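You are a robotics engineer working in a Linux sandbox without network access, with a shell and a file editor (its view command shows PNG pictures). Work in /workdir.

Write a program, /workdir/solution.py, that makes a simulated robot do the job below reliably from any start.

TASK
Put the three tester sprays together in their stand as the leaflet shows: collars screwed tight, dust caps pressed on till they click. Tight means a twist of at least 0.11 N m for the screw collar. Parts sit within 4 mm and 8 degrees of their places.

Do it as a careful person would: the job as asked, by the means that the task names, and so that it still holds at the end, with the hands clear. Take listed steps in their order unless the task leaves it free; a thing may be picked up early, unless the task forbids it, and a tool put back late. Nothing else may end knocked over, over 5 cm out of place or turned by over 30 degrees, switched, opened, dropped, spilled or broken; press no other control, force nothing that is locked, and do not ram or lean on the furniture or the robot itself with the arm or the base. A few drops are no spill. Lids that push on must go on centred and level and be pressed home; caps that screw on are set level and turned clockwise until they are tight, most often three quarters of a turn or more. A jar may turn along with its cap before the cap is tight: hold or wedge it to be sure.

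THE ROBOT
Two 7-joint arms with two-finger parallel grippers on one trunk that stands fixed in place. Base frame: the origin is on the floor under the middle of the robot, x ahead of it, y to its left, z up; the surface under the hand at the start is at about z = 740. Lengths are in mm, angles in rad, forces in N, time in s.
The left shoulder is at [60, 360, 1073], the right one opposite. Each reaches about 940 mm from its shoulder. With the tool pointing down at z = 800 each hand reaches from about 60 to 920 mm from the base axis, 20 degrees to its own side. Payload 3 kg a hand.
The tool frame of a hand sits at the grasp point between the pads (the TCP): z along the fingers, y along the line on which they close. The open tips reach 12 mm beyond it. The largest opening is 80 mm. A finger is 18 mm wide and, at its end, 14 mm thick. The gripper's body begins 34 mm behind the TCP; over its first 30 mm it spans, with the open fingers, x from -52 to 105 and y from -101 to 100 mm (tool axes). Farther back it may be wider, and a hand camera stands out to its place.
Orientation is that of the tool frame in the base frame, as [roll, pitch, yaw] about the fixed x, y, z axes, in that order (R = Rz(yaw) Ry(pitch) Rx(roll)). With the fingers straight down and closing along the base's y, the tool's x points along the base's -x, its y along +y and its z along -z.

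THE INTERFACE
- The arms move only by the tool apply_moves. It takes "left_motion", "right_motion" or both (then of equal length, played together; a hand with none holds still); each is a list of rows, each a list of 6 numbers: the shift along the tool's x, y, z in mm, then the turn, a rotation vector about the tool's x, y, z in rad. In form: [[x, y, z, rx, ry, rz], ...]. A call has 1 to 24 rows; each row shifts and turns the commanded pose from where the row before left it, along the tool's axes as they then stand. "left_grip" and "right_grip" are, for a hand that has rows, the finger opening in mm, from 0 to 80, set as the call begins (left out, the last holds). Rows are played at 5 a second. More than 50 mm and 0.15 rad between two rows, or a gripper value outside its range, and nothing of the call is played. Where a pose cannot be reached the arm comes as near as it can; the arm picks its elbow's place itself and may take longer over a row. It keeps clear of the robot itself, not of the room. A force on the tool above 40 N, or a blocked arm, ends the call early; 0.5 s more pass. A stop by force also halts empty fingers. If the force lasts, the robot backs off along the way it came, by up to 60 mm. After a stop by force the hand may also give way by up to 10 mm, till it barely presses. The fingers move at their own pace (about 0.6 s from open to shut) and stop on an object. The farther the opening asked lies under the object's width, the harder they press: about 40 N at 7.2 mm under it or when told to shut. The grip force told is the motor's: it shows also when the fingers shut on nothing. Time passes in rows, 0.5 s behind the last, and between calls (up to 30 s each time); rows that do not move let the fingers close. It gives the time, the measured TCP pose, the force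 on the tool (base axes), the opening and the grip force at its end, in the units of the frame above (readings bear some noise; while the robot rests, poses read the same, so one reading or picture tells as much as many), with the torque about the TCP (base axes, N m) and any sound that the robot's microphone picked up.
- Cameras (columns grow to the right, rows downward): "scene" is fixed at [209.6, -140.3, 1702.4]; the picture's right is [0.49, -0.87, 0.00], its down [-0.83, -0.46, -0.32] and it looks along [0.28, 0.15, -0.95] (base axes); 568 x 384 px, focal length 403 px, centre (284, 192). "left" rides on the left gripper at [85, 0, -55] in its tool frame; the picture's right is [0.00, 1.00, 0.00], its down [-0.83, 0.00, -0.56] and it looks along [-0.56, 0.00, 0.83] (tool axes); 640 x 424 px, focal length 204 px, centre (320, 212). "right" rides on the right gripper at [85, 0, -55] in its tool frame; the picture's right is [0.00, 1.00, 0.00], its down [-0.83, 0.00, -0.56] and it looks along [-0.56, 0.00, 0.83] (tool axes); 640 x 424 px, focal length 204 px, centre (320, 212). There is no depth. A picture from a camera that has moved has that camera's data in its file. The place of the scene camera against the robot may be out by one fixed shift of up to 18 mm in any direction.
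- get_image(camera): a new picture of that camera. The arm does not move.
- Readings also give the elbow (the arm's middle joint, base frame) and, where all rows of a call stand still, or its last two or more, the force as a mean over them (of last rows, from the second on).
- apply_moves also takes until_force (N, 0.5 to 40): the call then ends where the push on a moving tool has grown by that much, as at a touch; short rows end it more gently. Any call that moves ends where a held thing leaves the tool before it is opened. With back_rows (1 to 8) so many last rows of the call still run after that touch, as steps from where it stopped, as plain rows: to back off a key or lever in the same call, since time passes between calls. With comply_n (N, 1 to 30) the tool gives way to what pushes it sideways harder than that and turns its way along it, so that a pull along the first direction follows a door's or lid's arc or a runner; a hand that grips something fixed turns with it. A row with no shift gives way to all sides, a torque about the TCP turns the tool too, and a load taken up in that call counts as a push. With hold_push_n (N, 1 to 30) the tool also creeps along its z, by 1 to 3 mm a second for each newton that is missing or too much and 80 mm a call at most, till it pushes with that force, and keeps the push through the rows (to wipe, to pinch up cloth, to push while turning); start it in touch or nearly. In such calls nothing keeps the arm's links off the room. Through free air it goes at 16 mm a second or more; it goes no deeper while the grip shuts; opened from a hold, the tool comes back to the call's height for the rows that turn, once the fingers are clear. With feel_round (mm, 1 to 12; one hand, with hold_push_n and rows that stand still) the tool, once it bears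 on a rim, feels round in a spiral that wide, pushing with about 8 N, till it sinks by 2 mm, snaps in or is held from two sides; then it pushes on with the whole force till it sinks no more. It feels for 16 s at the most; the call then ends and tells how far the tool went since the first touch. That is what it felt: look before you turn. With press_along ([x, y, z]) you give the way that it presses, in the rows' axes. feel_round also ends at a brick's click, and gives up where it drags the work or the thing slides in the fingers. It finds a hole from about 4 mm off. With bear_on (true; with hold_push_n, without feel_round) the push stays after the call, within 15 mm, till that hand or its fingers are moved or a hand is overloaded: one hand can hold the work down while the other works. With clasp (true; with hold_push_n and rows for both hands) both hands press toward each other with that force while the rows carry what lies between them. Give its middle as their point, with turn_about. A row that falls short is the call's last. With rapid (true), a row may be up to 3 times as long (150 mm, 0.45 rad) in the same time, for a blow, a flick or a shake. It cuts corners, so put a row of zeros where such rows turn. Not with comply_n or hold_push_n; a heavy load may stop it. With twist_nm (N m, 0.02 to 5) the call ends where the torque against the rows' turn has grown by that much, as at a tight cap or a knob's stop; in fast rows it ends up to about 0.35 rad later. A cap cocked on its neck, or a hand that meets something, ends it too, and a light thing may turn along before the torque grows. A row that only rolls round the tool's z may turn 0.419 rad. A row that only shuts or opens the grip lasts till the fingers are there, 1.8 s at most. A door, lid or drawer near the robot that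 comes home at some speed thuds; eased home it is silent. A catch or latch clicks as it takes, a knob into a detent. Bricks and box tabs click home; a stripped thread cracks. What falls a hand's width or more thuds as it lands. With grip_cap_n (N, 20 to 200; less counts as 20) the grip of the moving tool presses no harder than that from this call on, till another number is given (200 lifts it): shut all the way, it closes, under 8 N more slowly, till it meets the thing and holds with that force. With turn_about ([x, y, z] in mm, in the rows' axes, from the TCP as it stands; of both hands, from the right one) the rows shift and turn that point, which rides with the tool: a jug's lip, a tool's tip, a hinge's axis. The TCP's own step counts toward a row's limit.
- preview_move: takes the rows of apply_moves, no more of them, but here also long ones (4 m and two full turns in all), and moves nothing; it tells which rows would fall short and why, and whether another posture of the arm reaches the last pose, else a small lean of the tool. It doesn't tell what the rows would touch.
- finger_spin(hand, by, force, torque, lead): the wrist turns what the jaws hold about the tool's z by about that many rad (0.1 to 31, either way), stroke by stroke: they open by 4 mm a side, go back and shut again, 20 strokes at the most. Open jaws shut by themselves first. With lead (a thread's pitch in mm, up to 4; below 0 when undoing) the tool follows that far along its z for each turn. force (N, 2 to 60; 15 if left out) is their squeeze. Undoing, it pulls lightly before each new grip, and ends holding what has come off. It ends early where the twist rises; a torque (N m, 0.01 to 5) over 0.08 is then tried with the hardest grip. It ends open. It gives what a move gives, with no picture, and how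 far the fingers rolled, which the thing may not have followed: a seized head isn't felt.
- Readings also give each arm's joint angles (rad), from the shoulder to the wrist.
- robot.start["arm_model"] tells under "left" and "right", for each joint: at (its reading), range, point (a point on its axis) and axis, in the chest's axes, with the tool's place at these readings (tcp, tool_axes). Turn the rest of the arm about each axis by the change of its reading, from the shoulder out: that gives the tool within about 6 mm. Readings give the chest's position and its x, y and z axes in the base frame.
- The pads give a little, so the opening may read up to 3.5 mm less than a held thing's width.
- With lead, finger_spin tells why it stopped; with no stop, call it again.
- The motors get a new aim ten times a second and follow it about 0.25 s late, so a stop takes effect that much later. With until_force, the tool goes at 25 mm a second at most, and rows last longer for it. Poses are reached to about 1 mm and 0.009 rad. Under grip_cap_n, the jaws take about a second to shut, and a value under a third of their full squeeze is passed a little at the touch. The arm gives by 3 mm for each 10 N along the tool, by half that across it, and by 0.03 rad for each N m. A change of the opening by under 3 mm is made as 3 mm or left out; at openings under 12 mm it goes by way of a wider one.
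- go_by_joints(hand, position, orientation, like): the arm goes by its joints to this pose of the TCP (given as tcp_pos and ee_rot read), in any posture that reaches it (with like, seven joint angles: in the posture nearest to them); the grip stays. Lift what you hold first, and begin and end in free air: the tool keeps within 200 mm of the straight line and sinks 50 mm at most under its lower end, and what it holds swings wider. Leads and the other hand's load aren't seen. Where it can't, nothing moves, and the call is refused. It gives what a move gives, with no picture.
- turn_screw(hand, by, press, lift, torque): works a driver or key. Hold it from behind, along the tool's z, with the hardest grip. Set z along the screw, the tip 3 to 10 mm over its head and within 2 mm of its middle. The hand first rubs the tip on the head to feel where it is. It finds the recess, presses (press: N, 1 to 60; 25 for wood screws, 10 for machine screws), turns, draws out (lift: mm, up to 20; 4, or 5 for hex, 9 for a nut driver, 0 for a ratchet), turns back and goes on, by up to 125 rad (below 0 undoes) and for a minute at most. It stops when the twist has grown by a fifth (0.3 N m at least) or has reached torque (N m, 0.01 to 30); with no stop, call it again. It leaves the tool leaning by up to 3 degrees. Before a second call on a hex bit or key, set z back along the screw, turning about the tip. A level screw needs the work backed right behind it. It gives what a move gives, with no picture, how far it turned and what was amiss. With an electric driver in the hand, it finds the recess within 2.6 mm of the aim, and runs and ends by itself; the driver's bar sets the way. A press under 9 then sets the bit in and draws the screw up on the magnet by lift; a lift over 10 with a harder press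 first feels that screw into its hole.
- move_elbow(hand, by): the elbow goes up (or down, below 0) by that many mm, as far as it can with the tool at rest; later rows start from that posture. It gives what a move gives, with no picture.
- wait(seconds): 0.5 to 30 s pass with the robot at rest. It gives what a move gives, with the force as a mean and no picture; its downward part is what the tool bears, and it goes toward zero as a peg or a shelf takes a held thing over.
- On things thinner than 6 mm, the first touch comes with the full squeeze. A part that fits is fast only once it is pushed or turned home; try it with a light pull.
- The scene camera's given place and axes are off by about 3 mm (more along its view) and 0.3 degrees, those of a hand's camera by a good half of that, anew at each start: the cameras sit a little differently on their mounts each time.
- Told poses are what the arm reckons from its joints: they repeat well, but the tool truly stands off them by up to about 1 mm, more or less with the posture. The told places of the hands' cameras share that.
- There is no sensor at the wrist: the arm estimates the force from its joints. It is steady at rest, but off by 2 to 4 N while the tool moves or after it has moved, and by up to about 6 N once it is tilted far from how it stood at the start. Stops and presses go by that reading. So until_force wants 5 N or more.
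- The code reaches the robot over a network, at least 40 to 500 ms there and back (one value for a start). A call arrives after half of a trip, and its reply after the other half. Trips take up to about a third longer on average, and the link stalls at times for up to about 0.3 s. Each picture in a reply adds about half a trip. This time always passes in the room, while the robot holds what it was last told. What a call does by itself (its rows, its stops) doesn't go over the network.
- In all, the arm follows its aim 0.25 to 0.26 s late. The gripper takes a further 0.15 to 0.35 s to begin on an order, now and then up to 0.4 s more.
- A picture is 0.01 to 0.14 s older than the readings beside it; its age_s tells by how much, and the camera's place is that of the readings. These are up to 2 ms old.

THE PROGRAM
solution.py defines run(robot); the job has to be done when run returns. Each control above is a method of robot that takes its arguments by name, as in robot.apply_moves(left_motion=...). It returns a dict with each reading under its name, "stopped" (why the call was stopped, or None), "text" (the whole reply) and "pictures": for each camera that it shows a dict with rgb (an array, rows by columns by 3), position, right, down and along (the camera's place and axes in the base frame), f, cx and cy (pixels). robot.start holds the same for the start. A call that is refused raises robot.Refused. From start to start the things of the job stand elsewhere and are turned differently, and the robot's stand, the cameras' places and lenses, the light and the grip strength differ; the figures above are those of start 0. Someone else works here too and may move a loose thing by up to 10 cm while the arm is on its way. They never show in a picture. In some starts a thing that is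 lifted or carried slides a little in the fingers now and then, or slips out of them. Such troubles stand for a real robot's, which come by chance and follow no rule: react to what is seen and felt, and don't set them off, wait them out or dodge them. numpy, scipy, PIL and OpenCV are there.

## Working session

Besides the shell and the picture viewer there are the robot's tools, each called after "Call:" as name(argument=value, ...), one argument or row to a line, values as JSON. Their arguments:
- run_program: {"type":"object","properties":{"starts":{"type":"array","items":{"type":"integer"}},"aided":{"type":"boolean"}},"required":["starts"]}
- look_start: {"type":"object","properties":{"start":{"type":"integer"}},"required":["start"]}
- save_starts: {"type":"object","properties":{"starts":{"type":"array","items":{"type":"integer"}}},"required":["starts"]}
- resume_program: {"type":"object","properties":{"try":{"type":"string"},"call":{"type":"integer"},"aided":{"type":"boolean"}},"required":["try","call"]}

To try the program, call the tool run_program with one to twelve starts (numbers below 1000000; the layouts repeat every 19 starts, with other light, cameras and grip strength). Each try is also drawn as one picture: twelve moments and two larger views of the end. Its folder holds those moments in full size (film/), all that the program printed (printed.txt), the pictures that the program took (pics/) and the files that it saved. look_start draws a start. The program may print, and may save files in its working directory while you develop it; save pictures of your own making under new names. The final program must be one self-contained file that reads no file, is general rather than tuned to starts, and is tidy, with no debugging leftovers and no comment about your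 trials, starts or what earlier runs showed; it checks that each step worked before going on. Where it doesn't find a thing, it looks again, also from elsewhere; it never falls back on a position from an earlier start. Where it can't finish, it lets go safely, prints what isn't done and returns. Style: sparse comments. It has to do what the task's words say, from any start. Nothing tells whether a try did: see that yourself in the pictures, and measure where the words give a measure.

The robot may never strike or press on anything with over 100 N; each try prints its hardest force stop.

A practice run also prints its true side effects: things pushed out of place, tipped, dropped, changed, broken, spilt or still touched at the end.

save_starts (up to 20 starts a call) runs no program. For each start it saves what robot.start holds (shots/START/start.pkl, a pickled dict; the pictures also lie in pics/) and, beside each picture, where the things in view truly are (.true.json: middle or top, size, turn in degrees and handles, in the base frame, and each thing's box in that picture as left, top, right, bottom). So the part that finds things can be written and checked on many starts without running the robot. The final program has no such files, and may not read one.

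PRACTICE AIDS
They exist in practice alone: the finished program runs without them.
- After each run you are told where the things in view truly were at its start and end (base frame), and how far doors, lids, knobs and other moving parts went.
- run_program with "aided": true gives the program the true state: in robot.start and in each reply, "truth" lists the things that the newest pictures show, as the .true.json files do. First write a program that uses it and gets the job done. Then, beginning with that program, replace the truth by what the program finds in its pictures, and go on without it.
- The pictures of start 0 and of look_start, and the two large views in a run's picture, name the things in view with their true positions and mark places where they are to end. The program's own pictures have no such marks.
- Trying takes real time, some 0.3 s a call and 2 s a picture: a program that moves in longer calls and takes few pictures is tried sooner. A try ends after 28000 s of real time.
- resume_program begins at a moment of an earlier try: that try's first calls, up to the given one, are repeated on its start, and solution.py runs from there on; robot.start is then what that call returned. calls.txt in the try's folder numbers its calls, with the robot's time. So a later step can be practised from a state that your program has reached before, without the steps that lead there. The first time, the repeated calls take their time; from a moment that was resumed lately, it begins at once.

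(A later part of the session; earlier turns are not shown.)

```bash
cd /workdir && cat src/e_plan.py src/z_dev.py
```

```text
# ---------------------------------------------------------------- planning

def boxes(*rows):
    """Rounded boxes from rows of (x range, y range, z range, rounding)."""
    spans = np.array([row[:3] for row in rows], float)
    rounding = np.array([row[3] for row in rows], float)
    return spans.mean(2), abs(spans[..., 1] - spans[..., 0]) / 2 - rounding[:, None], rounding


def box_gaps(points, shape):
    middles, halves, rounding = shape
    if not len(points):
        return np.full(len(middles), 99.0)
    outside = abs(points[:, None] - middles) - halves
    return (np.linalg.norm(outside.clip(min=0), axis=-1) + outside.max(-1).clip(max=0)).min(0) - rounding


@functools.lru_cache(None)
def hand_boxes(opening):
    fingers = [((-9.5, 9.5), (side * opening / 2, side * (opening / 2 + thick)), zs, 0)
               for side in (-1, 1) for thick, zs in ((14.3, (-5, 12)), (20, (-14, -5)), (26, (-34, -14)))]
    return boxes(*fingers, ((-21, 21), (-104, 104), (-80, -34), 4), ((-32, 32), (-104, 104), (-110, -70), 8),
                 ((-53, -20), (-17, 17), (-81, -45), 0), ((76, 111), (-17, 17), (-84, -46), 4),
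                 ((20, 85), (-8, 8), (-105, -62), 0), ((-32, 32), (-94, 82), (-158, -108), 10),
                 ((-47, 47), (-47, 47), (-270, -108), 28))


FINGER_BOXES = 6


def gaps(arm, pose, opening, cloud):
    """How far each part of the hand and the forearm stays from the cloud and from the table."""
    middles, halves, rounding = shape = hand_boxes(round(opening))
    near = (cloud - pose.pos) @ pose.axes
    near = near[(abs(near - [28, 0, -128]) < [110, 130, 166]).all(1)]
    floor = pose.pos[2] + middles @ pose.axes[2] - halves @ abs(pose.axes[2]) - rounding - TABLE
    floor[:FINGER_BOXES] = 99
    wrist, forearm, _, _ = arm.posture(pose)
    balls = wrist - np.outer([-45, 0, 60, 120, 180], forearm)
    tall = cloud[cloud[:, 2] > balls[:, 2].min() - 90]
    arm_gap = np.linalg.norm(tall[:, None] - balls, axis=-1).min(initial=200) - 56
    return np.r_[np.minimum(box_gaps(near, shape), floor), min(arm_gap, balls[:, 2].min() - 62 - TABLE)]


def load_gap(load, cloud):
    near = load.local(cloud)
    shape = boxes(*[(*zip(s.points.min(0), s.points.max(0)), 0) for s in load.solids])
    return box_gaps(near[(abs(near) < 170).all(1)], shape).min()


def crowding(gap):
    return 10 * ((1 - gap.clip(max=20) / 20) ** 3).sum()


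class Part:
    """How one kind of part is handled. Heights are over its foot.

    stroke: how far over its seat its foot starts; play: how far off the seat's height it may come to rest;
    slack: how far off centre it still goes in."""

    def __init__(self, height, grasp, widths, symmetry, stroke, play, slack, pitches):
        self.height, self.grasp, self.widths, self.symmetry = height, grasp, widths, symmetry
        self.stroke, self.play, self.slack, self.pitches = stroke, play, slack, pitches

    def width(self, twist):
        return self.widths[round(twist / (math.pi / 2)) % len(self.widths)]

    def fills(self, opening, twist):
        return abs(opening - self.width(twist)) < min(4, self.width(twist) / 2)


LEANS = (0, 10, -10, 20, -20, 28, -28)
STEEP_LEANS = LEANS + (-40, -50)
PARTS = {**{tone: Part(118, 88, (36, 50), math.pi, 36, 12, 2.0, LEANS) for tone in COLOURS},
         'pump': Part(138, 128, (14,), 2 * math.pi, 120, 13, 3.0, LEANS),
         'collar': Part(24, 14, (31,), None, 45, 2.5, 0.75, (0,)),
         'cap': Part(32, 22, (27,), None, 34, 3, 0.85, (0,)),
         'sign': Part(34, 37, (4, 180), math.pi, 18, 4.8, 1.7, (-72, -66, -60)),
         'pump holder': Part(138, 114, (156, 40), math.pi, 20, 4, 3.0, (0, 10, -10))}
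SIGN_END = 89.0
EASY = 14.0

Plan = collections.namedtuple('Plan', 'cost arm thing goal pick place')


def grasp_pose(thing, yaw, pitch):
    pos = thing.world(PARTS[thing.kind].grasp * UP)
    pos[2] = max(pos[2], TABLE + 12.4 * math.cos(pitch) + 9.5 * abs(math.sin(pitch)) + 1.6)
    return Pose(pos + spin(yaw) @ [SIGN_END, 0, 0] * (thing.kind == 'sign'), yaw, pitch)


def open_width(kind, twist):
    return PARTS[kind].width(twist) + (14 if kind == 'sign' else 22)


def free_width(kind, twist):
    return PARTS[kind].width(twist) + (6 if kind == 'sign' else 9)


def rate_poses(arm, thing, pitch, cloud, placing=False):
    """The poses in which the arm can hold the thing where it is, with their costs."""
    kind, part = thing.kind, PARTS[thing.kind]
    count, slant = (4, 0.4) if part.symmetry == math.pi else (36, 0.1)
    cloud = cloud[np.linalg.norm(cloud[:, :2] - thing.pos[:2], axis=1) < 420]
    lift = max(part.stroke + 20, TABLE + 70 - thing.pos[2]) if placing or not thing.fallen else 100
    rated = []
    for twist, laps in itertools.product(np.arange(count) * 2 * math.pi / count, (-1, 0, 1)):
        line = thing.axes @ spin(twist)[:, 1]
        pose = grasp_pose(thing, heading(line) + 2 * math.pi * laps, pitch)
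        facing = pose.yaw - arm.bearing(thing.pos)
        top = pose.shifted(lift * UP)
        if abs(line[2]) > slant or abs(facing) > 3.8 or part.width(twist) > 60 or \
                not (arm.reaches(pose) and arm.reaches(top)):
            continue
        gap = gaps(arm, pose, (free_width if placing else open_width)(kind, twist), cloud)
        if placing and kind == 'sign':
            gap[:FINGER_BOXES] += 8
        if gap[:FINGER_BOXES].min() > 1.5 and gap[FINGER_BOXES:].min() > 3.5:
            stretch = max(0, 60 - arm.posture(top)[2])
            rated.append((crowding(gap) + 0.8 * abs(facing) + 0.06 * stretch, pose))
    return rated


def rate_pitches(grasp):
    """The pitches at which a load can be set down, with their costs.

    A fallen collar or cap need not be quite upright, as it rights itself; at worst it is laid on its side."""
    thing = grasp.thing
    if not thing.fallen or PARTS[thing.kind].symmetry:
        return [(0, round(grasp.pitch, 3))] * (-1.45 < grasp.pitch < 0.9)
    rated = []
    for pitch in np.radians((-60, -50, -35, -20, 0, 20, 28)):
        tilt = abs(wrap(pitch - grasp.pitch))
        if tilt < (0.6 if thing.kind == 'collar' else 0.4):
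            rated.append((10 * tilt, pitch))
        elif abs(tilt - math.pi / 2) < 0.37 and -0.9 < pitch < 0.4:
            rated.append((40, pitch))
    return rated


def turned_right(goal, yaw):
    symmetry = PARTS[goal.kind].symmetry
    matters = goal.seated and symmetry or goal.kind == 'pump holder'
    return not matters or abs(wrap(yaw - goal.yaw, symmetry if goal.seated else 2 * math.pi)) < 0.1


def wrong_turn_cost(goal, yaw):
    """A pump's nozzle should face the front if it can; other parts must fit their seats."""
    return 0 if turned_right(goal, yaw) else 12 if goal.kind == 'pump' else math.inf


class Scene:
    """What is known to stand on the table."""

    def __init__(self, arms):
        self.arms, self.things, self.clutter = arms, [], np.zeros((0, 3))

    def all(self, *kinds):
        return [thing for thing in self.things if thing.kind in kinds]

    def loose(self, *kinds):
        return [thing for thing in self.all(*kinds) if not thing.seated]

    def one(self, kind):
        return self.all(kind)[0]

    def riders(self, thing):
        return [other for other in self.things if other.base is thing]

    def relocate(self, thing, to):
        for rider in self.riders(thing):
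            rider.pos, rider.axes = to.world(thing.local(rider.pos)), to.axes @ thing.axes.T @ rider.axes
        thing.pos, thing.axes = to.pos, to.axes

    def cloud(self, without=(), extra=()):
        return np.vstack([self.clutter] + [t.skin() for t in [*self.things, *extra] if t not in without])

    def stack(self, place):
        return [t for t in self.things if t.seated and norm(t.pos[:2] - place[:2]) < 12]

    def seat(self, kind, index):
        """The part as it is to stand in its place."""
        stand = self.one('stand')
        place = stand.world(SLOT if kind == 'sign' else POCKETS[index] + SEAT_HEIGHTS.get(kind, 0) * UP)
        goal = Thing(kind, place, stand.yaw)
        goal.base, goal.index = stand, index
        return goal

    def open_seats(self, kind):
        """The seats that are ready for a part of the kind."""
        if kind in COLOURS or kind == 'sign':
            return [self.seat(kind, COLOURS.index(kind) if kind in COLOURS else 0)]
        seats = [self.seat(kind, index) for index in range(3)] if kind in SEAT_HEIGHTS else []
        return [seat for seat in seats if len(self.stack(seat.pos)) == 1 + list(SEAT_HEIGHTS).index(kind)]

    def open_holes(self):
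        """A pump as it would stand in each empty hole of its holder."""
        holder = self.one('pump holder')
        holes = [Thing('pump', holder.world(place), holder.yaw) for place in RACK]
        for hole in holes:
            hole.base = holder
        return [hole for hole in holes if all(norm(hole.pos - pump.pos) > 9 for pump in self.riders(holder))]

    def settle(self, thing):
        """Notes it if the thing stands in a seat."""
        for seat in self.open_seats(thing.kind):
            if norm((thing.pos - seat.pos) * [1, 1, 0.4]) < 5:
                for under in self.stack(seat.pos):
                    under.solids = [solid for solid in under.solids if solid.tone != 'mouth']
                thing.base, thing.index = seat.base, seat.index

    def sprays(self):
        return [self.seat(kind, index) for index, tone in enumerate(COLOURS) for kind in (tone, 'collar', 'cap')]

    def plan(self, thing, goal, pitches=None, without=()):
        """The best arm and poses to take the thing to the goal, or None."""
        pitches, best = pitches or (STEEP_LEANS if thing.fallen else PARTS[thing.kind].pitches), None
        without = [thing, *self.riders(thing), *without]
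        here, there = self.cloud(without), self.cloud(without + self.stack(goal.pos))
        places = functools.lru_cache(None)(lambda arm, pitch: rate_poses(arm, goal, pitch, there, placing=True))
        for pitch, arm in itertools.product(pitches, self.arms):
            base = 0.2 * abs(pitch - pitches[0]) + 3 * (pitch != pitches[0]) + 1.5 * arm.parked
            if best and base > best.cost:
                continue
            options = []
            for pick_cost, pick in rate_poses(arm, thing, math.radians(pitch), here):
                grasp = Grasp(thing, pick.pos, pick.axes)
                options += [(base + pick_cost + lean_cost + place_cost + 0.3 * abs(place.yaw - pick.yaw)
                             + wrong_turn_cost(goal, place.yaw + grasp.twist), pick, place)
                            for lean_cost, lean in rate_pitches(grasp) for place_cost, place in places(arm, lean)]
            for cost, pick, place in sorted(options, key=lambda option: option[0])[:30]:
                if cost < (best.cost if best else math.inf) and arm.swings(pick, place):
                    best = Plan(cost, arm, thing, goal, pick, place)
        return best

    def plan_place(self, arm, goal):
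        """The best yaw at which the arm can bring what it holds to the goal, or None."""
        grasp = arm.grasp
        cloud = self.cloud([grasp.thing, *self.riders(grasp.thing), *self.stack(goal.pos)])
        rated = [(cost + wrong_turn_cost(goal, pose.yaw + grasp.twist) + 0.3 * abs(pose.yaw - arm.aim.yaw)
                  + 30 * (not arm.swings(arm.aim.shifted(-30 * UP), pose)), pose.yaw)
                 for cost, pose in rate_poses(arm, goal, grasp.pitch, cloud, placing=True)]
        cost, yaw = min(rated, default=(math.inf, None))
        return yaw if cost < math.inf else None

    def free_turn(self, arm, pose, opening):
        """The widest span of yaws about the pose through which the hand can turn: (lowest, highest)."""
        cloud = self.cloud(self.stack(pose.pos))
        cloud = cloud[np.linalg.norm(cloud - pose.pos, axis=1) < 300]
        ends = []
        for step in (-0.1, 0.1):
            turned = Pose(pose.pos, pose.yaw + step)
            while arm.posture(turned)[3] > 0.25 and gaps(arm, turned, opening, cloud).min() > 3:
                turned = Pose(pose.pos, turned.yaw + step)
            ends.append(turned.yaw - step)
        return ends

    def awkward(self, thing):
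        """Whether the thing will be hard to take from straight above once the sprays stand."""
        cloud = self.cloud([thing, *self.loose(*COLOURS)], self.sprays())
        return all(cost > EASY for arm in self.arms for cost, _ in rate_poses(arm, thing, 0, cloud))

    def free_spots(self, thing, count):
        """The thing as it could stand on bare table near the robot, best first."""
        places = spots(range(300, 640, 15), range(-390, 391, 15))
        cloud = self.cloud([thing], self.sprays())
        low, tall = (cKDTree(part[:, :2]).query(places)[0] for part in (cloud, cloud[cloud[:, 2] > TABLE + 48]))
        room = np.minimum(low, tall - 45)
        merit = np.where(room > 42, room.clip(max=70), -np.inf) - 0.05 * np.linalg.norm(places - [520, 0], axis=1)
        found = []
        while len(found) < count and merit.max() > -np.inf:
            place = places[merit.argmax()]
            found.append(Thing(thing.kind, [*place, TABLE], heading(thing.axes[:, 1])))
            merit[np.linalg.norm(places - place, axis=1) < 100] = -np.inf
        return found

    def plan_aside(self, thing, without=()):
        """A plan that takes the thing from a tight or distant place to one from which it reaches its seat."""
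        bottle = thing.kind in COLOURS
        seat = self.seat(thing.kind, COLOURS.index(thing.kind) if bottle else 1)
        for spot in self.free_spots(thing, 6):
            onward = self.plan(spot, seat, without=[thing])
            if onward and onward.cost < EASY:
                plan = self.plan(thing, spot, LEANS if bottle else STEEP_LEANS, without)
                if plan or abs(spot.pos[1]) < 150:
                    return plan
        return None

    def plan_room(self, thing):
        """A plan that sets the pump holder down where it no longer keeps the hand from the thing, or None."""
        holder = self.one('pump holder')
        along = [holder, *self.riders(holder)]
        freed = norm(thing.pos - holder.pos) < 220 and self.plan_aside(thing, along)
        if not freed or freed.cost > 2 * EASY:
            return None
        others = self.cloud(along, [freed.goal])
        for shift in sorted(spots(range(-300, 121, 20), range(-440, 201, 20)), key=norm):
            spot = holder.copy(holder.pos + [*shift, 0])
            if norm(spot.pos - freed.goal.pos) < 190 or load_gap(spot, others) < 12:
                continue
            filled = np.vstack([spot.skin(), spot.skin() + 30 * UP])
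            if gaps(freed.arm, freed.pick, 55, filled).min() > 14:
                plan = self.plan(holder, spot)
                if plan and plan.cost < 2 * EASY:
                    return plan
        return None

    def plan_push(self, home):
        """An arm and two poses that push the sign's holder just far enough from the sprays to take the sign."""
        sign, holder, stand = self.one('sign'), self.one('sign holder'), self.one('stand')
        cloud = self.cloud([sign, holder])
        ahead = sign.yaw + math.pi / 2 + math.pi * (sign.local(stand.pos)[1] < 0)
        options = itertools.product(range(0, 45, 4), np.radians(range(-24, 25, 6)))
        for shift, swing in sorted(options, key=lambda option: option[0] + 80 * abs(option[1])):
            moved = sign.copy(sign.pos - spin(ahead) @ [shift, 0, 0], sign.yaw + swing)
            under = holder.copy(holder.pos + moved.pos - sign.pos, holder.yaw + swing)
            if norm(under.pos - home.pos) > 40 or abs(wrap(under.yaw - home.yaw, math.pi)) > 0.43 or \
                    shift < 45 * abs(swing) or load_gap(under, cloud) < 4:
                continue
            plan = self.plan(moved, self.seat('sign', 0), (-72,), [sign, holder])
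            if not plan or plan.cost > 17:
                continue
            for pitch, arm in itertools.product(np.radians((0, 10, 20, 28)), self.arms):
                yaw = wrap(ahead)
                tip = Pose((0, 0, 0), yaw, pitch).axes @ [9.5, 0, 12]
                start = Pose(holder.pos + spin(yaw) @ [14, 0, 0] + 13 * UP - tip, yaw, pitch)
                end = Pose(under.pos + spin(yaw + swing) @ ([8, 0, 13] - tip @ spin(yaw)), yaw + swing, pitch)
                if all(arm.reaches(pose) and gaps(arm, pose, 60, cloud)[FINGER_BOXES:].min() > 6 for pose in (start, end)):
                    return arm, start, end
        return None


# ======== DEV ========
import time as _time, pickle as _pickle, traceback as _tb
_LOG=open('log.txt','w'); _S={'n':0,'t':0.0,'truth':None,'job':None,'t0':_time.time()}
def log(*a):
    f=lambda x: str(np.round(x,1).tolist()).replace(',','') if isinstance(x,np.ndarray) else f'{x:.2f}' if isinstance(x,float) else str(x)
    _LOG.write(f"#{_S['n']} {_S['t']:.0f}s "+' '.join(map(f,a))+'\n'); _LOG.flush()
_KIND={'tester stand':'stand','mist pump':'pump','tester sign':'sign','screw collar':'collar','dust cap':'cap','pump holder':'pump holder'}
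def _true(thing):
    best=None
    for t in _S['truth'] or []:
        k=_KIND.get(t['name']) or ('spray bottle' in t['name'] and t['name'].split()[0])
        if k==thing.kind:
            mid=thing.world([0,0,(BULKS[k][1] if k in BULKS else t['size'][2])/2]); d=np.array(t['centre'])-mid
            if best is None or norm(d)<norm(best[0]): best=(d,t)
    if not best: return ''
    return f"TRUE{np.round(best[0],1).tolist()} dyaw {math.degrees(wrap(math.radians(best[1]['yaw'])-thing.yaw,math.pi)):.1f} tilt {best[1].get('tilt')}".replace(',','')
class _Robot:
    def __init__(s,r): s.r=r; s.start=r.start; s.Refused=r.Refused
    def __getattr__(s,name):
        def call(**k):
            r=getattr(s.r,name)(**k); _S['n']+=1; _S['t']=r.get('time',_S['t'])
            if name=='get_image': _S['truth']=r.get('truth')
            else:
                h='left' if 'left_motion' in k or k.get('hand')=='left' else 'right'
                o={a:b for a,b in k.items() if 'motion' not in a}
                ex=[l for l in r['text'].split('\n') if not l.startswith(('time','left','chest','right','truth','stops so'))]
                o={a.replace(h+'_',''):b for a,b in o.items()}; ex=[l.replace('the force on the tool changed by as much as was asked','TOUCH').split('; the commanded pose now lies')[0] for l in ex]
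                if o or ex: log('   ',h[0],len(k.get(h+'_motion',[])),o,np.array(r[h+'_tcp_pos']),'yaw %.3f'%r[h+'_ee_rot'][2],'F',np.array(r[h+'_contact_force']),'Mz',r[h+'_moment'][2],'op',r[h+'_opening'],' | '.join(ex)[:230])
            return r
        return call
_look=Arm.look
def look(self):
    v=_look(self); v.n=_S['n']; j=_S['job']
    _pickle.dump(dict(pic=dict(position=v.told_eye,right=v.told_axes[:,0],down=v.told_axes[:,1],along=v.told_axes[:,2],f=v.focal,cx=v.centre[0],cy=v.centre[1]),side=self.side,pos=self.pos,axes=self.axes,opening=self.opening,mount=self.mount,load=v.load and (v.load.kind,v.load.pos,v.load.axes),things=[(t.kind,t.pos,t.axes) for t in j.standing()],truth=_S['truth']),open(f'look{v.n:03d}.pkl','wb'))
    return v
Arm.look=look
_fit=fit
def fit(*a,**k):
    r=_fit(*a,**k); _S['fit']=r; return r
_locate=Job.locate
def locate(self,thing,views,*a,**k):
    r=_locate(self,thing,views,*a,**k); t=r or thing
    log('  locate',thing.kind,len(views),bool(r),'n',_S['fit'][0],'sh',_S['fit'][1],_S['fit'][2],'d',(t.pos-thing.pos)[:2],'%.1f'%math.degrees(wrap(t.yaw-thing.yaw)),'at',t.pos,_true(t)); return r
Job.locate=locate
_pres=View.presence
def presence(self,thing,others):
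    r=_pres(self,thing,others)
    if r[0]>30 and r[1]<0.55: log('  presence',thing.kind,thing.pos,r[0],float(r[1]))
    return r
View.presence=presence
_cg=Job.check_grasp
def check_grasp(self,arm,view):
    _S['fit']=(0,0.,0.); g=arm.grasp; before=_true(view.load); ld=view.load; _cg(self,arm,view); s=Grasp(ld,view.hand.pos,view.hand.axes)
    log('  inhand',g.thing.kind,'n',_S['fit'][0],'sh',_S['fit'][1],'dfoot',s.foot-g.foot,'dpitch %.1f'%math.degrees(s.pitch-g.pitch),'before',before[:22],'after',_true(view.load))
Job.check_grasp=check_grasp
def _trace(name,desc=lambda *a:''):
    f=getattr(Job,name)
    def g(self,*a,**k):
        log(name.upper(),desc(*a),'real %.0f'%(_time.time()-_S['t0']))
        try: return f(self,*a,**k)
        except Trouble as t: log('TROUBLE in',name,t); raise
    setattr(Job,name,g)
_sf=search_fallen
def search_fallen(kind,views,known,guess=None):
    t=_sf(kind,views,known,guess); log('  FALLEN',kind,len(views),*([t.pos,'tilt %.0f'%math.degrees(math.acos(np.clip(t.axes[2,2],-1,1))),_true(t)] if t else ['NONE'])); return t
_trace('examine',lambda t:t.kind); _trace('set_down'); _trace('survey'); _trace('tighten'); _trace('withdraw'); _trace('place',lambda a:a.grasp.thing.kind); _trace('screw'); _trace('sink'); _trace('press'); _trace('push_sign')
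_trace('pick',lambda p:f"{p.thing.kind} {p.arm.side} cost {p.cost:.0f} at {p.thing.pos.round()} yaw {math.degrees(p.pick.yaw):.0f} pitch {math.degrees(p.pick.pitch):.0f} to {p.goal.pos.round()} {'seat' if p.goal.seated else 'spot'}")
REPEATS=3
def _dump(j):
    T=j.scene.things; ix=lambda t: None if t is None else T.index(t)
    th=lambda t: None if t is None else (t.kind,t.pos.tolist(),t.axes.tolist(),ix(t.base),t.index,bool(t.fast),len(t.solids))
    return dict(things=[th(t) for t in T],clutter=j.scene.clutter.astype(np.int16).tolist(),homes={k:th(t) for k,t in j.homes.items()},goal=th(j.goal),blocked=ix(j.blocked),
        arms=[dict(mount=a.mount.tolist(),parked=a.parked,tfc=[x.tolist() for x in a.tool_from_camera],aim=(a.aim.pos.tolist(),a.aim.yaw,a.aim.pitch),shoulder=a.shoulder.tolist(),rr=[float(x) for x in a.roll_range],
        grasp=a.grasp and (ix(a.grasp.thing),a.grasp.foot.tolist(),a.grasp.pitch,a.grasp.twist)) for a in j.arms],n=_S['n'])
def _restore(robot,d):
    def init(a,robot,side):
        e=d['arms'][side=='left']; a.robot,a.side,a.sign=robot,side,1 if side=='left' else -1
        a.shoulder,a.roll_range,a.mount,a.parked,a.clicks,a.grasp=np.array(e['shoulder']),e['rr'],np.array(e['mount']),e['parked'],0,None
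        a.tool_from_camera=[np.array(x) for x in e['tfc']]; a.read(robot.start if side+'_tcp_pos' in robot.start else robot.wait(seconds=0.5)); a.aim=Pose(*e['aim']); a.aim_axes=a.aim.axes
    Arm.__init__=init; j=Job(robot); T=j.scene.things
    def mk(e):
        t=Thing(e[0],e[1],axes=np.array(e[2])); t.index,t.fast=e[4],e[5]; t.solids=t.solids[:e[6]]; return t
    T+=[mk(e) for e in d['things']]
    for t,e in zip(T,d['things']): t.base=None if e[3] is None else T[e[3]]
    j.scene.clutter=np.array(d['clutter'],float).reshape(-1,3); j.homes={k:mk(e) for k,e in d['homes'].items()}; j.blocked=None if d['blocked'] is None else T[d['blocked']]
    if d['goal']: j.goal=mk(d['goal']); j.goal.base=None if d['goal'][3] is None else T[d['goal'][3]]
    for a,e in zip(j.arms,d['arms']):
        if e['grasp']: g=a.grasp=Grasp(T[e['grasp'][0]],a.pos,a.axes); g.foot,g.pitch,g.twist=np.array(e['grasp'][1]),*e['grasp'][2:]
    _S['n']=d['n']; return j
def _saving(name):
    f=getattr(Job,name)
    def g(self,*a,**k):
        open(f"state{_S['n']:03d}{name[0]}.json",'w').write(__import__('json').dumps(_dump(self),default=float)); return f(self,*a,**k)
    setattr(Job,name,g)
_saving('step'); _saving('withdraw')
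RESUME=None
def run(robot):
    robot=_Robot(robot)
    job=_S['job']=_restore(robot,RESUME) if RESUME else Job(robot)
    if RESUME:
        survey=job.survey
        def first():
            job.survey=survey
            if RESUME.get('trouble'): raise Trouble('resumed')
        job.survey=first
    try: job.run()
    except Exception: log(_tb.format_exc()); print(_tb.format_exc().splitlines()[-1][:200])
    log('END real %.0f'%(_time.time()-_S['t0']))
_RNG=np.random.default_rng(0)
def _arm_drop(arm,row):
    """the next moves open the hand at that row"""
    follow=arm.follow; left=[row]
    def f(poses,rest=0,grip=None,**o):
        if len(poses)+rest<=left[0]: left[0]-=len(poses)+rest+3; return follow(poses,rest,grip,**o)
        del arm.follow; k=max(left[0],0); poses=poses+poses[-1:]*rest
        if k>1: follow(poses[:k-1])
        log('DROP',arm.grasp.thing.kind,arm.pos)
        follow(poses[max(k-1,0):k+3],grip=arm.opening+10); arm.set_grip(0)
        return 'the held thing left the tool'
    arm.follow=f
```

```bash
cd /workdir && sed -n 1,310p src/f_job.py
```

```text
# ---------------------------------------------------------------- the job

HIGH = TABLE + 305
PITCH = 3.0 / (2 * math.pi)
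WIND = 0.25
REPEATS = 4
WANTED = {**dict.fromkeys(COLOURS, 1), 'pump holder': 1, 'stand': 1, 'sign': 1, 'leaflet': 2, 'cap': 3, 'collar': 3,
          'pump': 3}
SUPPORTS = {'pump': COLOURS, 'collar': COLOURS, 'cap': ('collar',)}


class Job:
    def __init__(self, robot):
        self.arms = [Arm(robot, 'right'), Arm(robot, 'left')]
        self.scene = Scene(self.arms)
        self.homes, self.goal, self.blocked = {}, None, None
        self.doubted, self.silent = set(), set()
        # Things that may have fallen, each with the pictures that show it since.
        self.astray = {}

    # -- getting about

    def held(self):
        return [t for arm in self.arms if arm.grasp for t in (arm.grasp.thing, *self.scene.riders(arm.grasp.thing))]

    def standing(self):
        held = self.held()
        return [thing for thing in self.scene.things if thing not in held]

    def route(self, arm, goal, grip=None):
        """Goes up, across at the lowest height that is clear, and down."""
        cloud = self.scene.cloud(self.held())
        cloud = cloud[cloud[:, 2] > TABLE + 30]
        start, opening = arm.aim, max(arm.opening, grip or 0)
        if len(start.at_height(0).steps_to(goal.at_height(0), 14, 0.1)) < 2:
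            return arm.move(goal, stride=25, rest=2, grip=grip)

        def clear(pose):
            load = arm.grasp and arm.grasp.load_at(pose.pos, pose.axes)
            return gaps(arm, pose, opening, cloud).min() > 14 and \
                (not load or load.pos[2] > TABLE + 45 and load_gap(load, cloud) > 9)

        lowest = max(min(start.pos[2], goal.pos[2]), TABLE + 90) if self.scene.things else HIGH
        for height in np.arange(lowest, max(lowest, HIGH + 30) + 1, 12):
            over = [pose.at_height(max(height, pose.pos[2])) for pose in (start, goal)]
            if all(clear(pose) for pose in over[0].steps_to(over[1], 20, 0.2)):
                break
        arm.move(*over, goal, rest=2, grip=grip)

    def park(self, arm):
        if not arm.parked:
            self.route(arm, Pose((330, arm.sign * 580, 1080), arm.sign * 0.5))
            arm.parked = True

    def travel(self, arm, goal, grip=None):
        for other in self.arms:
            if other is not arm:
                self.park(other)
        arm.parked = False
        self.route(arm, goal, grip)

    def look_from(self, arm, pose, grip=None):
        self.travel(arm, pose, grip)
        return arm.look()

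    def hover(self, arm, pose):
        """The pose raised by up to 45 mm, as far as the arm reaches."""
        raised = [pose.shifted(more * UP) for more in (45, 30, 15)]
        return next((high for high in raised if arm.reaches(high, 15)), raised[-1])

    def vantage(self, arm, pose):
        """A pose over the given one that is headed across it, as one heading leaves distances along it unsure."""
        cloud = self.scene.cloud(self.held())
        side = 1 if pose.yaw < arm.bearing(pose.pos) + 0.4 else -1
        for swing, more in itertools.product(side * np.array([1.4, -1.4, 0.9, -0.9]), range(15, 140, 30)):
            turned = Pose(pose.pos + more * UP, pose.yaw + swing, pose.pitch * bool(arm.grasp))
            if arm.reaches(turned, 15) and gaps(arm, turned, 80, cloud).min() > 14 and arm.swings(turned, pose):
                return turned
        return self.hover(arm, pose)

    # -- looking

    def look_around(self, lookouts):
        views = []
        for arm in sorted(self.arms, key=lambda arm: arm.parked):
            taken = [self.look_from(arm, Pose((x, arm.sign * y, HIGH), arm.sign * yaw), None if arm.grasp else 80)
                     for x, y, yaw in lookouts]
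            if not arm.mount.any() and not arm.grasp:
                mount = calibrate(taken)
                arm.mount = arm.mount if mount is None else mount
                for view in taken:
                    view.remount(arm.mount)
            views += taken
        return views

    def survey(self):
        """Finds everything; looks again from other places for what doesn't show."""
        views = []
        for lookouts in (((400, 170, 0), (660, 170, 0), (560, 0, -1.05)), ((640, 300, -0.9), (720, 60, 0), (480, 20, 0.7))):
            views += self.look_around(lookouts)
            missing = self.take_stock(views)
            if not missing:
                self.scene.clutter = find_clutter(views, self.standing())
                return
        raise Trouble('not found: ' + ', '.join(missing))

    def take_stock(self, views):
        missing = []
        for kind, count in WANTED.items():
            lost = [thing for thing in self.standing() if thing.kind == kind and kind != 'leaflet'
                    and not thing.seated and not self.recognise(thing, views)]
            known = [thing for thing in self.standing() if thing not in lost and thing.base not in lost]
            new = count - len(self.scene.all(kind))
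            if new:
                found = search(kind, new, views, known, ((650, 1100), (-300, 800)) if kind == 'leaflet' else BENCH)
                missing += [kind] * (new - len(found)) * (kind != 'leaflet')
                for thing in found:
                    self.add(thing)
                known += found
            for thing in lost:
                if self.find_again(thing, views, known):
                    known.append(thing)
                else:
                    missing.append(kind)
        return missing

    def recognise(self, thing, views):
        """Finds a known thing where it was last, or else in a seat or hole that it may have fallen into."""
        scene = self.scene
        if thing.kind == 'pump' and thing.base:
            return True
        places = [thing] * (thing not in self.astray) + scene.open_seats(thing.kind)
        for place in places + scene.open_holes() * (thing.kind == 'pump'):
            seen = self.locate(thing, views, moves_of(place) + shifts(0.3 * UP), place)
            if seen:
                self.shift(thing, seen)
                thing.base = thing.base if place.seated else place.base
                scene.settle(thing)
                self.astray.pop(thing, None)
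                return True
        return False

    def find_again(self, thing, views, known):
        """Searches the whole table for a thing that has been moved or has fallen."""
        if thing.kind not in BULKS:
            self.astray.pop(thing, None)
        found = thing.kind in PATTERNS and thing not in self.astray and search(thing.kind, 1, views, known)
        seen = found[0] if found else thing.kind in BULKS and search_fallen(thing.kind, views, known)
        if seen:
            self.shift(thing, seen)
            self.doubted.discard(thing)
            if not found:
                self.astray[thing] = views
        return bool(seen)

    def examine(self, thing):
        """Sees from close by, and from two sides, how a thing has come to rest."""
        views = self.astray.pop(thing)
        middle, cloud = thing.world(BULKS[thing.kind][0] * UP), self.scene.cloud()
        arm = self.arms[int(middle[1] > 0)]
        for rise, back in itertools.product(range(80, 220, 15), (0, 50, 100, 150)):
            yaw = arm.bearing(middle) / 2
            over = Pose(middle + spin(yaw) @ [-back, 0, rise], yaw, back / 300)
            if arm.reaches(over, 15) and gaps(arm, over, 80, cloud).min() > 14:
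                views = views + [self.look_from(arm, pose, 80) for pose in (self.vantage(arm, over), over)]
                seen = search_fallen(thing.kind, views, [other for other in self.standing() if other is not thing], thing)
                if not seen:
                    raise Trouble(f'the {thing.kind} does not show from close by')
                return self.shift(thing, seen)

    def add(self, thing):
        scene = self.scene
        scene.things.append(thing)
        if thing.kind == 'pump holder':
            thing.axes = spin(wrap(thing.yaw + math.pi / 2, math.pi) - math.pi / 2)
            scene.things += scene.open_holes()
        if thing.kind == 'sign':
            thing.base = Thing('sign holder', thing.pos - 10 * UP, thing.yaw)
            scene.things.append(thing.base)
            self.homes['sign holder'] = thing.base.copy()

    def shift(self, thing, to):
        """Notes that the thing, with all that rides on it, stands elsewhere."""
        if thing.kind in ('pump holder', 'sign'):
            to = to.copy(yaw=thing.yaw + wrap(to.yaw - thing.yaw, math.pi))
        if thing.kind == 'sign' and thing.base and not thing.seated:
            self.scene.relocate(thing.base, to.copy(to.pos - 10 * UP))
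        self.scene.relocate(thing, to)

    def locate(self, thing, views, moves, place=None, latest=0.0):
        """The thing as the pictures show it near its known place, or near the one given; else None."""
        place = place or thing
        trial = place.copy()
        match = fit(trial, views, [other for other in self.standing() if other is not thing], moves)
        if match.points < 20 or match.share < 0.4 or match.latest < latest or norm(trial.pos - place.pos) > 14:
            return None
        return trial if place.fallen else trial.copy([*trial.pos[:2], place.pos[2]], trial.yaw)

    def sight(self, thing, views, surely=False):
        """Refines where the thing stands. surely: it can't have gone, even if it doesn't show."""
        across = abs(views[0].hand.axes[:, 1] @ views[-1].hand.axes[:, 1]) < 0.7
        moves = moves_of(thing) + shifts((2 if across else 0.3) * UP)
        if not across and views[-1].hand.axes[2, 2] > -0.5:
            moves = sideways(views[-1])
        seen = self.locate(thing, views, moves, latest=0.3)
        if seen:
            self.shift(thing, seen)
        elif not surely:
            raise Trouble(f'the {thing.kind} is not where it was')

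    def review(self, view):
        """Checks that the loose things near the hand still stand where they were seen."""
        things = self.standing()
        for thing in things:
            if not thing.base and thing not in self.doubted and norm(thing.pos - view.hand.pos) < 330:
                shown, share = view.presence(thing, things)
                if shown > 40 and share < 0.15:
                    self.doubted.add(thing)
                    raise Trouble(f'the {thing.kind} seems to have moved')

    def check_stand(self):
        """Looks whether the caps and the sign still stand in their places."""
        arm = min(self.arms, key=lambda arm: arm.parked)
        front = self.scene.one('stand').pos + [-70, 0, 230]
        view = self.look_from(arm, Pose(front, arm.bearing(front) / 2), 80)
        for thing in self.scene.all('cap', 'sign'):
            if thing not in self.doubted and not self.locate(thing, [view], SLIDE):
                self.doubted.add(thing)
                thing.base = None
                raise Trouble(f'the {thing.kind} seems to have left its place')

    def check_grasp(self, arm, view):
        """Sees how the load sits in the fingers, in which it may have slid."""
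        grasp, load, (x, y, z) = arm.grasp, view.load, view.hand.axes.T
        if not arm.holds():
            raise Trouble(f'the {load.kind} has left the hand')
        if load.kind in ('pump', 'sign') or grasp.thing.fallen:
            return
        moves = shifts(0.5 * x, 1.5 * z) + turns((0.015 if PARTS[load.kind].symmetry else 0.003) * y)
        match = fit(load, [view], [], moves, about=load.local(view.hand.pos))
        if match.points > 30 and match.share > 0.4:
            arm.grasp = Grasp(grasp.thing, view.hand.pos, view.hand.axes, load)
            if abs(arm.grasp.pitch - grasp.pitch) < 0.06:
                arm.grasp.pitch = grasp.pitch
        view.carry(arm.grasp.load_at(view.hand.pos, view.hand.axes))

    # -- handling

    def grip(self, plan):
        arm, thing, part = plan.arm, plan.thing, PARTS[plan.thing.kind]
        line = plan.pick.axes[:, 1] @ thing.axes
        twist, clearance = heading(line), part.height - part.grasp + 21

        def pose(rise):
            yaw = plan.pick.yaw + wrap(heading(thing.axes @ line) - plan.pick.yaw)
            return grasp_pose(thing, yaw, plan.pick.pitch).shifted(rise * UP)

        views = [self.look_from(arm, self.vantage(arm, pose(clearance)), open_width(thing.kind, twist))]
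        self.sight(thing, views)
        self.review(views[0])
        views.append(self.look_from(arm, pose(clearance)))
        self.sight(thing, views)
        arm.trim(pose(clearance), within=1.3)
        if arm.lower(arm.pos[2] - pose(0).pos[2], 8):
            raise Trouble(f'the hand touched something on its way down to the {thing.kind}')
        arm.set_grip(0)
        if not part.fills(arm.opening, twist):
            self.astray[thing] = []
            raise Trouble(f'the fingers missed the {thing.kind}')
        arm.grasp = Grasp(thing, arm.pos, arm.axes)
        arm.grasp.foot[1] = 0
        if part.symmetry == math.pi:
            arm.grasp.twist = wrap(round(arm.grasp.twist / (math.pi / 2)) * math.pi / 2)

    def pick(self, plan):
        arm, thing = plan.arm, plan.thing
        self.grip(plan)
        self.goal, thing.base, thing.fast = plan.goal, None, False
        if thing.fallen and not PARTS[thing.kind].symmetry:
            arm.grasp = Grasp(thing, plan.place.pos, plan.place.axes, plan.goal)
        arm.move(arm.aim.shifted((120 if thing.kind == 'pump' else 30) * UP), stride=20)

    def sight_goal(self, goal, views):
        """Where the load's foot is to go, by what it is to stand on."""
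        if not goal.seated:
            return goal
        self.sight(self.scene.one('stand'), views)
        goal = self.scene.seat(goal.kind, goal.index)
        for under in self.scene.stack(goal.pos):
            if under.kind in SUPPORTS.get(goal.kind, ()):
                if len(views) > 1:
                    self.sight(under, views, surely=True)
                goal.pos[:2] = under.pos[:2]
        return goal

    def place(self, arm):
        """Brings what the arm holds to its goal and sets it down."""
        thing, goal = arm.grasp.thing, self.goal
        part, fallen = PARTS[thing.kind], thing.fallen
        goal = self.scene.seat(thing.kind, goal.index) if goal.seated else goal
        yaw = self.scene.plan_place(arm, goal)
        if yaw is None:
            raise Trouble(f'there is no room to set the {thing.kind} down')
        twist, stroke = yaw - goal.yaw, part.stroke if goal.seated else 20
        lead = goal.axes @ [0, -25, 0] * (thing.kind == 'sign')

        def pose(offset):
            return arm.grasp.pose_for(goal.pos + offset, yaw + wrap(goal.yaw + twist - yaw))
```

```bash
cd /workdir && sed -n 311,610p src/f_job.py
```

```text
        snug = goal.seated and thing.kind in SUPPORTS
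        views = [self.look_from(arm, (self.vantage if snug else self.hover)(arm, pose(lead + stroke * UP)))]
        self.check_grasp(arm, views[0])
        goal = self.sight_goal(goal, views)
        self.review(views[0])
        views.append(self.look_from(arm, pose(lead + stroke * UP)))
        self.check_grasp(arm, views[1])
        goal = self.sight_goal(goal, views)
        clicks = arm.clicks
        if snug and thing.kind == 'collar':
            pump = next(under for under in self.scene.stack(goal.pos) if under.kind == 'pump')
            head = self.locate(pump, views, SLIDE + shifts(2 * UP)) or goal
            stroke = self.sink(arm, pose([*(head.pos - goal.pos)[:2], 0]), stroke, until=12)
        if goal.seated:
            self.sink(arm, pose(0), stroke)
        elif not arm.lower(stroke + 12, 6, gentle=24):
            raise Trouble(f'the {thing.kind} did not reach the table')
        thing.pos[2] = goal.pos[2]
        if snug and thing.kind == 'collar':
            self.screw(arm)
        else:
            self.let_go(arm)
            thing.fast = arm.clicks > clicks
        view = arm.look()
        if fallen and not goal.seated:
            self.astray[thing] = []
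        elif not self.locate(thing, [view], sideways(view)):
            self.astray[thing] = []
            raise Trouble(f'the {thing.kind} is not where it was set down')
        self.scene.settle(thing)

    def sink(self, arm, seated, rise, until=None):
        """Lowers the load home, or until it is that far over it.

        Where it stops on a rim, lifts it and tries the likeliest other spot."""
        foot, part = arm.grasp.foot, PARTS[arm.grasp.thing.kind]
        offsets = np.c_[spots(*[np.linspace(-5, 5, 41) * part.slack] * 2), np.zeros(41 ** 2)]
        spread = (np.linalg.norm(offsets, axis=1) / part.slack) ** 2
        fresh = np.exp(-spread / 2) + 0.04 * np.exp(-spread / 12)
        belief, rim = fresh, None
        for _ in range(24):
            best = cv2.GaussianBlur(belief.reshape(41, 41), (0, 0), 2.5).argmax()
            arm.trim(seated.shifted(offsets[best] + rise * UP), foot, within=max(0.35, part.slack / 3))
            touched = arm.lower(rise - until, 6, gentle=12) if until else arm.lower(rise + 10, 6, gentle=19)
            at = arm.pos + arm.axes @ foot - seated.pos - seated.axes @ foot
            if not touched if until else touched and at[2] < part.play:
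                return at[2]
            if not touched:
                break
            if rim is None or abs(at[2] - rim) > 3:
                belief, rim = fresh, at[2]
            belief = belief * (1 - 0.9 * np.exp(-(np.linalg.norm((offsets - at)[:, :2], axis=1) / part.slack) ** 4))
            rise = at[2] + 3 if at[2] < 60 else part.stroke
            arm.move(arm.aim.shifted((rise - at[2] + 0.5) * UP))
        raise Trouble(f'the {arm.grasp.thing.kind} did not reach its place')

    def let_go(self, arm):
        grasp, thing = arm.grasp, arm.grasp.thing
        part, load = PARTS[thing.kind], grasp.load_at(arm.pos, arm.axes)
        self.scene.relocate(thing, thing.copy([*load.pos[:2], thing.pos[2]], load.yaw))
        arm.grasp = None
        arm.set_grip(free_width(thing.kind, grasp.twist))
        arm.move(arm.aim.shifted((part.height - part.grasp + 34) * UP), stride=20, rest=2)

    def screw(self, arm):
        """Turns the held collar clockwise, stroke by stroke, until it is tight, and lets go."""
        grasp, collar, start = arm.grasp, arm.grasp.thing, arm.pose
        top = self.scene.seat('collar', 0).pos[2]
        turned = (top - collar.pos[2]) / PITCH
        axis = grasp.load_at(start.pos, start.axes).pos + (0.8 + PITCH * turned) * UP
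        low, high = self.scene.free_turn(arm, start.shifted(-6 * UP), 44)

        def pose(angle, yaw):
            return grasp.pose_for(axis - PITCH * min(angle, 14) * UP, yaw)

        def stroke(angle):
            poses, done = [], 0
            while done < angle:
                done = min(angle, done + (0.14 if turned + done < 11.6 else 0.06))
                poses.append(pose(turned + done, arm.aim.yaw - done))
            return poses

        try:
            for _ in range(12):
                before = arm.aim.yaw
                stopped = arm.follow(stroke(before - low - WIND), twist_nm=0.3)
                turned += before - arm.aim.yaw
                arm.follow(stroke(WIND * bool(stopped)), rest=3)
                turned += WIND * bool(stopped)
                wound = arm.torque
                arm.set_grip(44)
                if wound - arm.torque > 0.17:
                    collar.fast = True
                    # The bottle has wedged in its pocket: turn it straight again.
                    arm.set_grip(0)
                    return arm.move(Pose(arm.aim.pos + 0.5 * UP, arm.aim.yaw + 0.11), rest=1)
                if turned > 20:
                    break
                arm.roll(high)
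                arm.trim(pose(turned, high), grasp.foot, within=0.8)
                arm.set_grip(0)
            raise Trouble('the collar does not get tight')
        finally:
            collar.pos[2] = top - min(PITCH * turned, 6)
            self.let_go(arm)

    def tighten(self, collar):
        plan = self.scene.plan(collar, collar)
        if not plan:
            raise Trouble('no way to reach a loose collar')
        self.grip(plan)
        self.screw(plan.arm)

    def press(self, cap):
        """Presses the cap on with the shut fingertips until it clicks."""
        arm = min(self.arms, key=lambda arm: norm(arm.pos - cap.pos))
        if norm(arm.pos - cap.pos) > 90:
            plan = self.scene.plan(cap, cap)
            if not plan:
                raise Trouble('no way to reach a loose cap')
            arm = plan.arm
            self.sight(cap, [self.look_from(arm, plan.pick.shifted(44 * UP), 40)])
        above, clicks = Pose(cap.pos + 52 * UP, arm.aim.yaw), arm.clicks
        arm.set_grip(0)
        arm.move(above, stride=15, rest=1)
        for force in (18, 28):
            arm.lower(22, force, gentle=18)
            arm.move(above, stride=10)
            cap.fast = arm.clicks > clicks
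            if cap.fast:
                return
        self.silent.add(cap)

    def carry(self, plan):
        self.pick(plan)
        self.place(plan.arm)

    def push_sign(self):
        push = self.scene.plan_push(self.homes['sign holder'])
        if not push:
            return False
        arm, start, end = push
        sign = self.scene.one('sign')
        views = [self.look_from(arm, start.shifted(70 * UP), 60)]
        self.sight(sign, views)
        if arm.lower(70, 8, gentle=20):
            raise Trouble('the hand touched something behind the sign')
        arm.follow(start.steps_to(end, 3, 0.04), until_force=10)
        arm.move(arm.aim.shifted(spin(end.yaw) @ [4, 0, 0]), rest=1)
        arm.move(arm.aim.shifted(70 * UP), stride=20, rest=2)
        self.shift(sign, sign.copy(sign.pos + end.pos - start.pos + spin(start.yaw) @ [6, 0, 0], sign.yaw + end.yaw - start.yaw))
        self.sight(sign, [arm.look()])
        return True

    # -- what comes next

    def free(self, thing):
        """Moves the thing to an easy place, or first the pump holder out of its way; tells whether it could."""
        scene = self.scene
        plan = scene.plan_aside(thing)
        if (not plan or plan.cost > 1.5 * EASY) and 'pump holder' not in self.homes:
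            room = scene.plan_room(thing)
            if room:
                self.homes['pump holder'], self.blocked = room.thing.copy(), thing
                plan = room
        if plan:
            self.carry(plan)
        return bool(plan)

    def next_parts(self):
        """The parts that the leaflet calls for now, each with its seat."""
        scene = self.scene
        bottles = sorted(scene.loose(*COLOURS), key=lambda bottle: (bottle.fallen, -bottle.pos[0]))
        if bottles:
            return [(bottle, scene.seat(bottle.kind, COLOURS.index(bottle.kind))) for bottle in bottles[:1]]
        for kind in ('pump', 'collar', 'cap'):
            if scene.loose(kind):
                return [(thing, scene.open_seats(kind)[0]) for thing in scene.loose(kind)]
        return [(sign, scene.seat('sign', 0)) for sign in scene.loose('sign')]

    def step(self):
        """Does the next thing; tells whether there was any left."""
        scene = self.scene
        for arm in self.arms:
            if arm.grasp:
                self.place(arm)
                return True
        for thing in scene.all('collar', 'cap'):
            if thing.seated and not thing.fast and thing not in self.silent:
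                (self.tighten if thing.kind == 'collar' else self.press)(thing)
                return True
        for thing in scene.all(*BULKS):
            if thing in self.astray:
                self.examine(thing)
                return True
            if thing.fallen and thing.kind != 'pump' and self.free(thing):
                return True
        if self.blocked:
            thing, self.blocked = self.blocked, None
            return self.free(thing) or True
        if 'pump holder' in self.homes:
            plan = scene.plan(scene.one('pump holder'), self.homes['pump holder'])
            if plan:
                self.carry(plan)
                del self.homes['pump holder']
                return True
        if scene.loose(*COLOURS):
            if any(scene.awkward(thing) and self.free(thing) for thing in scene.loose('collar', 'cap')):
                return True
        parts = self.next_parts()
        if not parts:
            self.check_stand()
            return False
        plans = [scene.plan(thing, seat) for thing, seat in parts if PARTS[thing.kind].symmetry or not thing.fallen]
        plan = min(filter(None, plans), key=lambda plan: plan.cost, default=None)
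        if not plan or plan.cost > 1.5 * EASY:
            thing = plan.thing if plan else parts[0][0]
            if self.push_sign() if thing.kind == 'sign' else thing.kind != 'pump' and self.free(thing):
                return True
        if not plan:
            raise Trouble(f'no way to take the {parts[0][0].kind} to its place')
        self.carry(plan)
        return True

    def withdraw(self):
        """Takes the hands up and clear of whatever they were at."""
        for arm in self.arms:
            if not arm.parked:
                arm.resync()
                arm.follow([])
                slipped = arm.grasp and not arm.holds()
                if slipped:
                    self.astray[arm.grasp.thing] = []
                    arm.grasp = arm.grasp if arm.opening > 8 else None
                if not arm.grasp:
                    arm.set_grip(arm.opening + 12)
                arm.follow(arm.aim.steps_to(arm.aim.shifted(np.clip(HIGH - arm.pos[2], 0, 170) * UP), 20, 1), rest=2)
                arm.resync()
                if slipped and arm.grasp:
                    # The fingers have caught it by its neck.
                    arm.grasp.foot += (PARTS[arm.grasp.thing.kind].height - PARTS[arm.grasp.thing.kind].grasp) * UP
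                    self.set_down(arm)

    def set_down(self, arm):
        """Sets what the arm holds down on bare table."""
        for spot in self.scene.free_spots(arm.grasp.thing, 1):
            self.travel(arm, arm.grasp.pose_for(spot.pos + 40 * UP, arm.bearing(spot.pos) / 2))
        arm.lower(arm.pos[2] - TABLE, 6)
        arm.grasp.thing.pos[2] = TABLE
        self.let_go(arm)

    def work(self):
        """Works through the steps, looking anew after each trouble, until the same one keeps coming."""
        steps, troubles = iter(range(90)), collections.Counter()
        while max(troubles.values(), default=0) < REPEATS and sum(troubles.values()) < 5 * REPEATS:
            try:
                if troubles:
                    self.withdraw()
                # A load held from the side would swing too wide on the way round the table.
                if not any(arm.grasp and abs(arm.grasp.pitch) > 0.3 for arm in self.arms):
                    self.survey()
                for _ in steps:
                    if not self.step():
                        break
                return
            except Trouble as trouble:
                print(f'Trouble: {trouble}.')
                troubles[str(trouble)] += 1
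        self.withdraw()

    def undone(self):
        scene = self.scene
        counts = {kind: count - sum(t.seated and (t.fast or kind not in ('collar', 'cap')) for t in scene.all(kind))
                  for kind, count in WANTED.items() if kind in PARTS and kind != 'pump holder'}
        return [f'{count} x {kind}' for kind, count in counts.items() if count]

    def run(self):
        self.work()
        for arm in sorted(self.arms, key=lambda arm: not arm.grasp):
            try:
                if arm.grasp:
                    self.set_down(arm)
                self.park(arm)
            except Trouble as trouble:
                print(f'Trouble: {trouble}.')
        print('Not done: ' + ', '.join(self.undone()) if self.undone() else 'All parts are in place.')


def run(robot):
    Job(robot).run()
```

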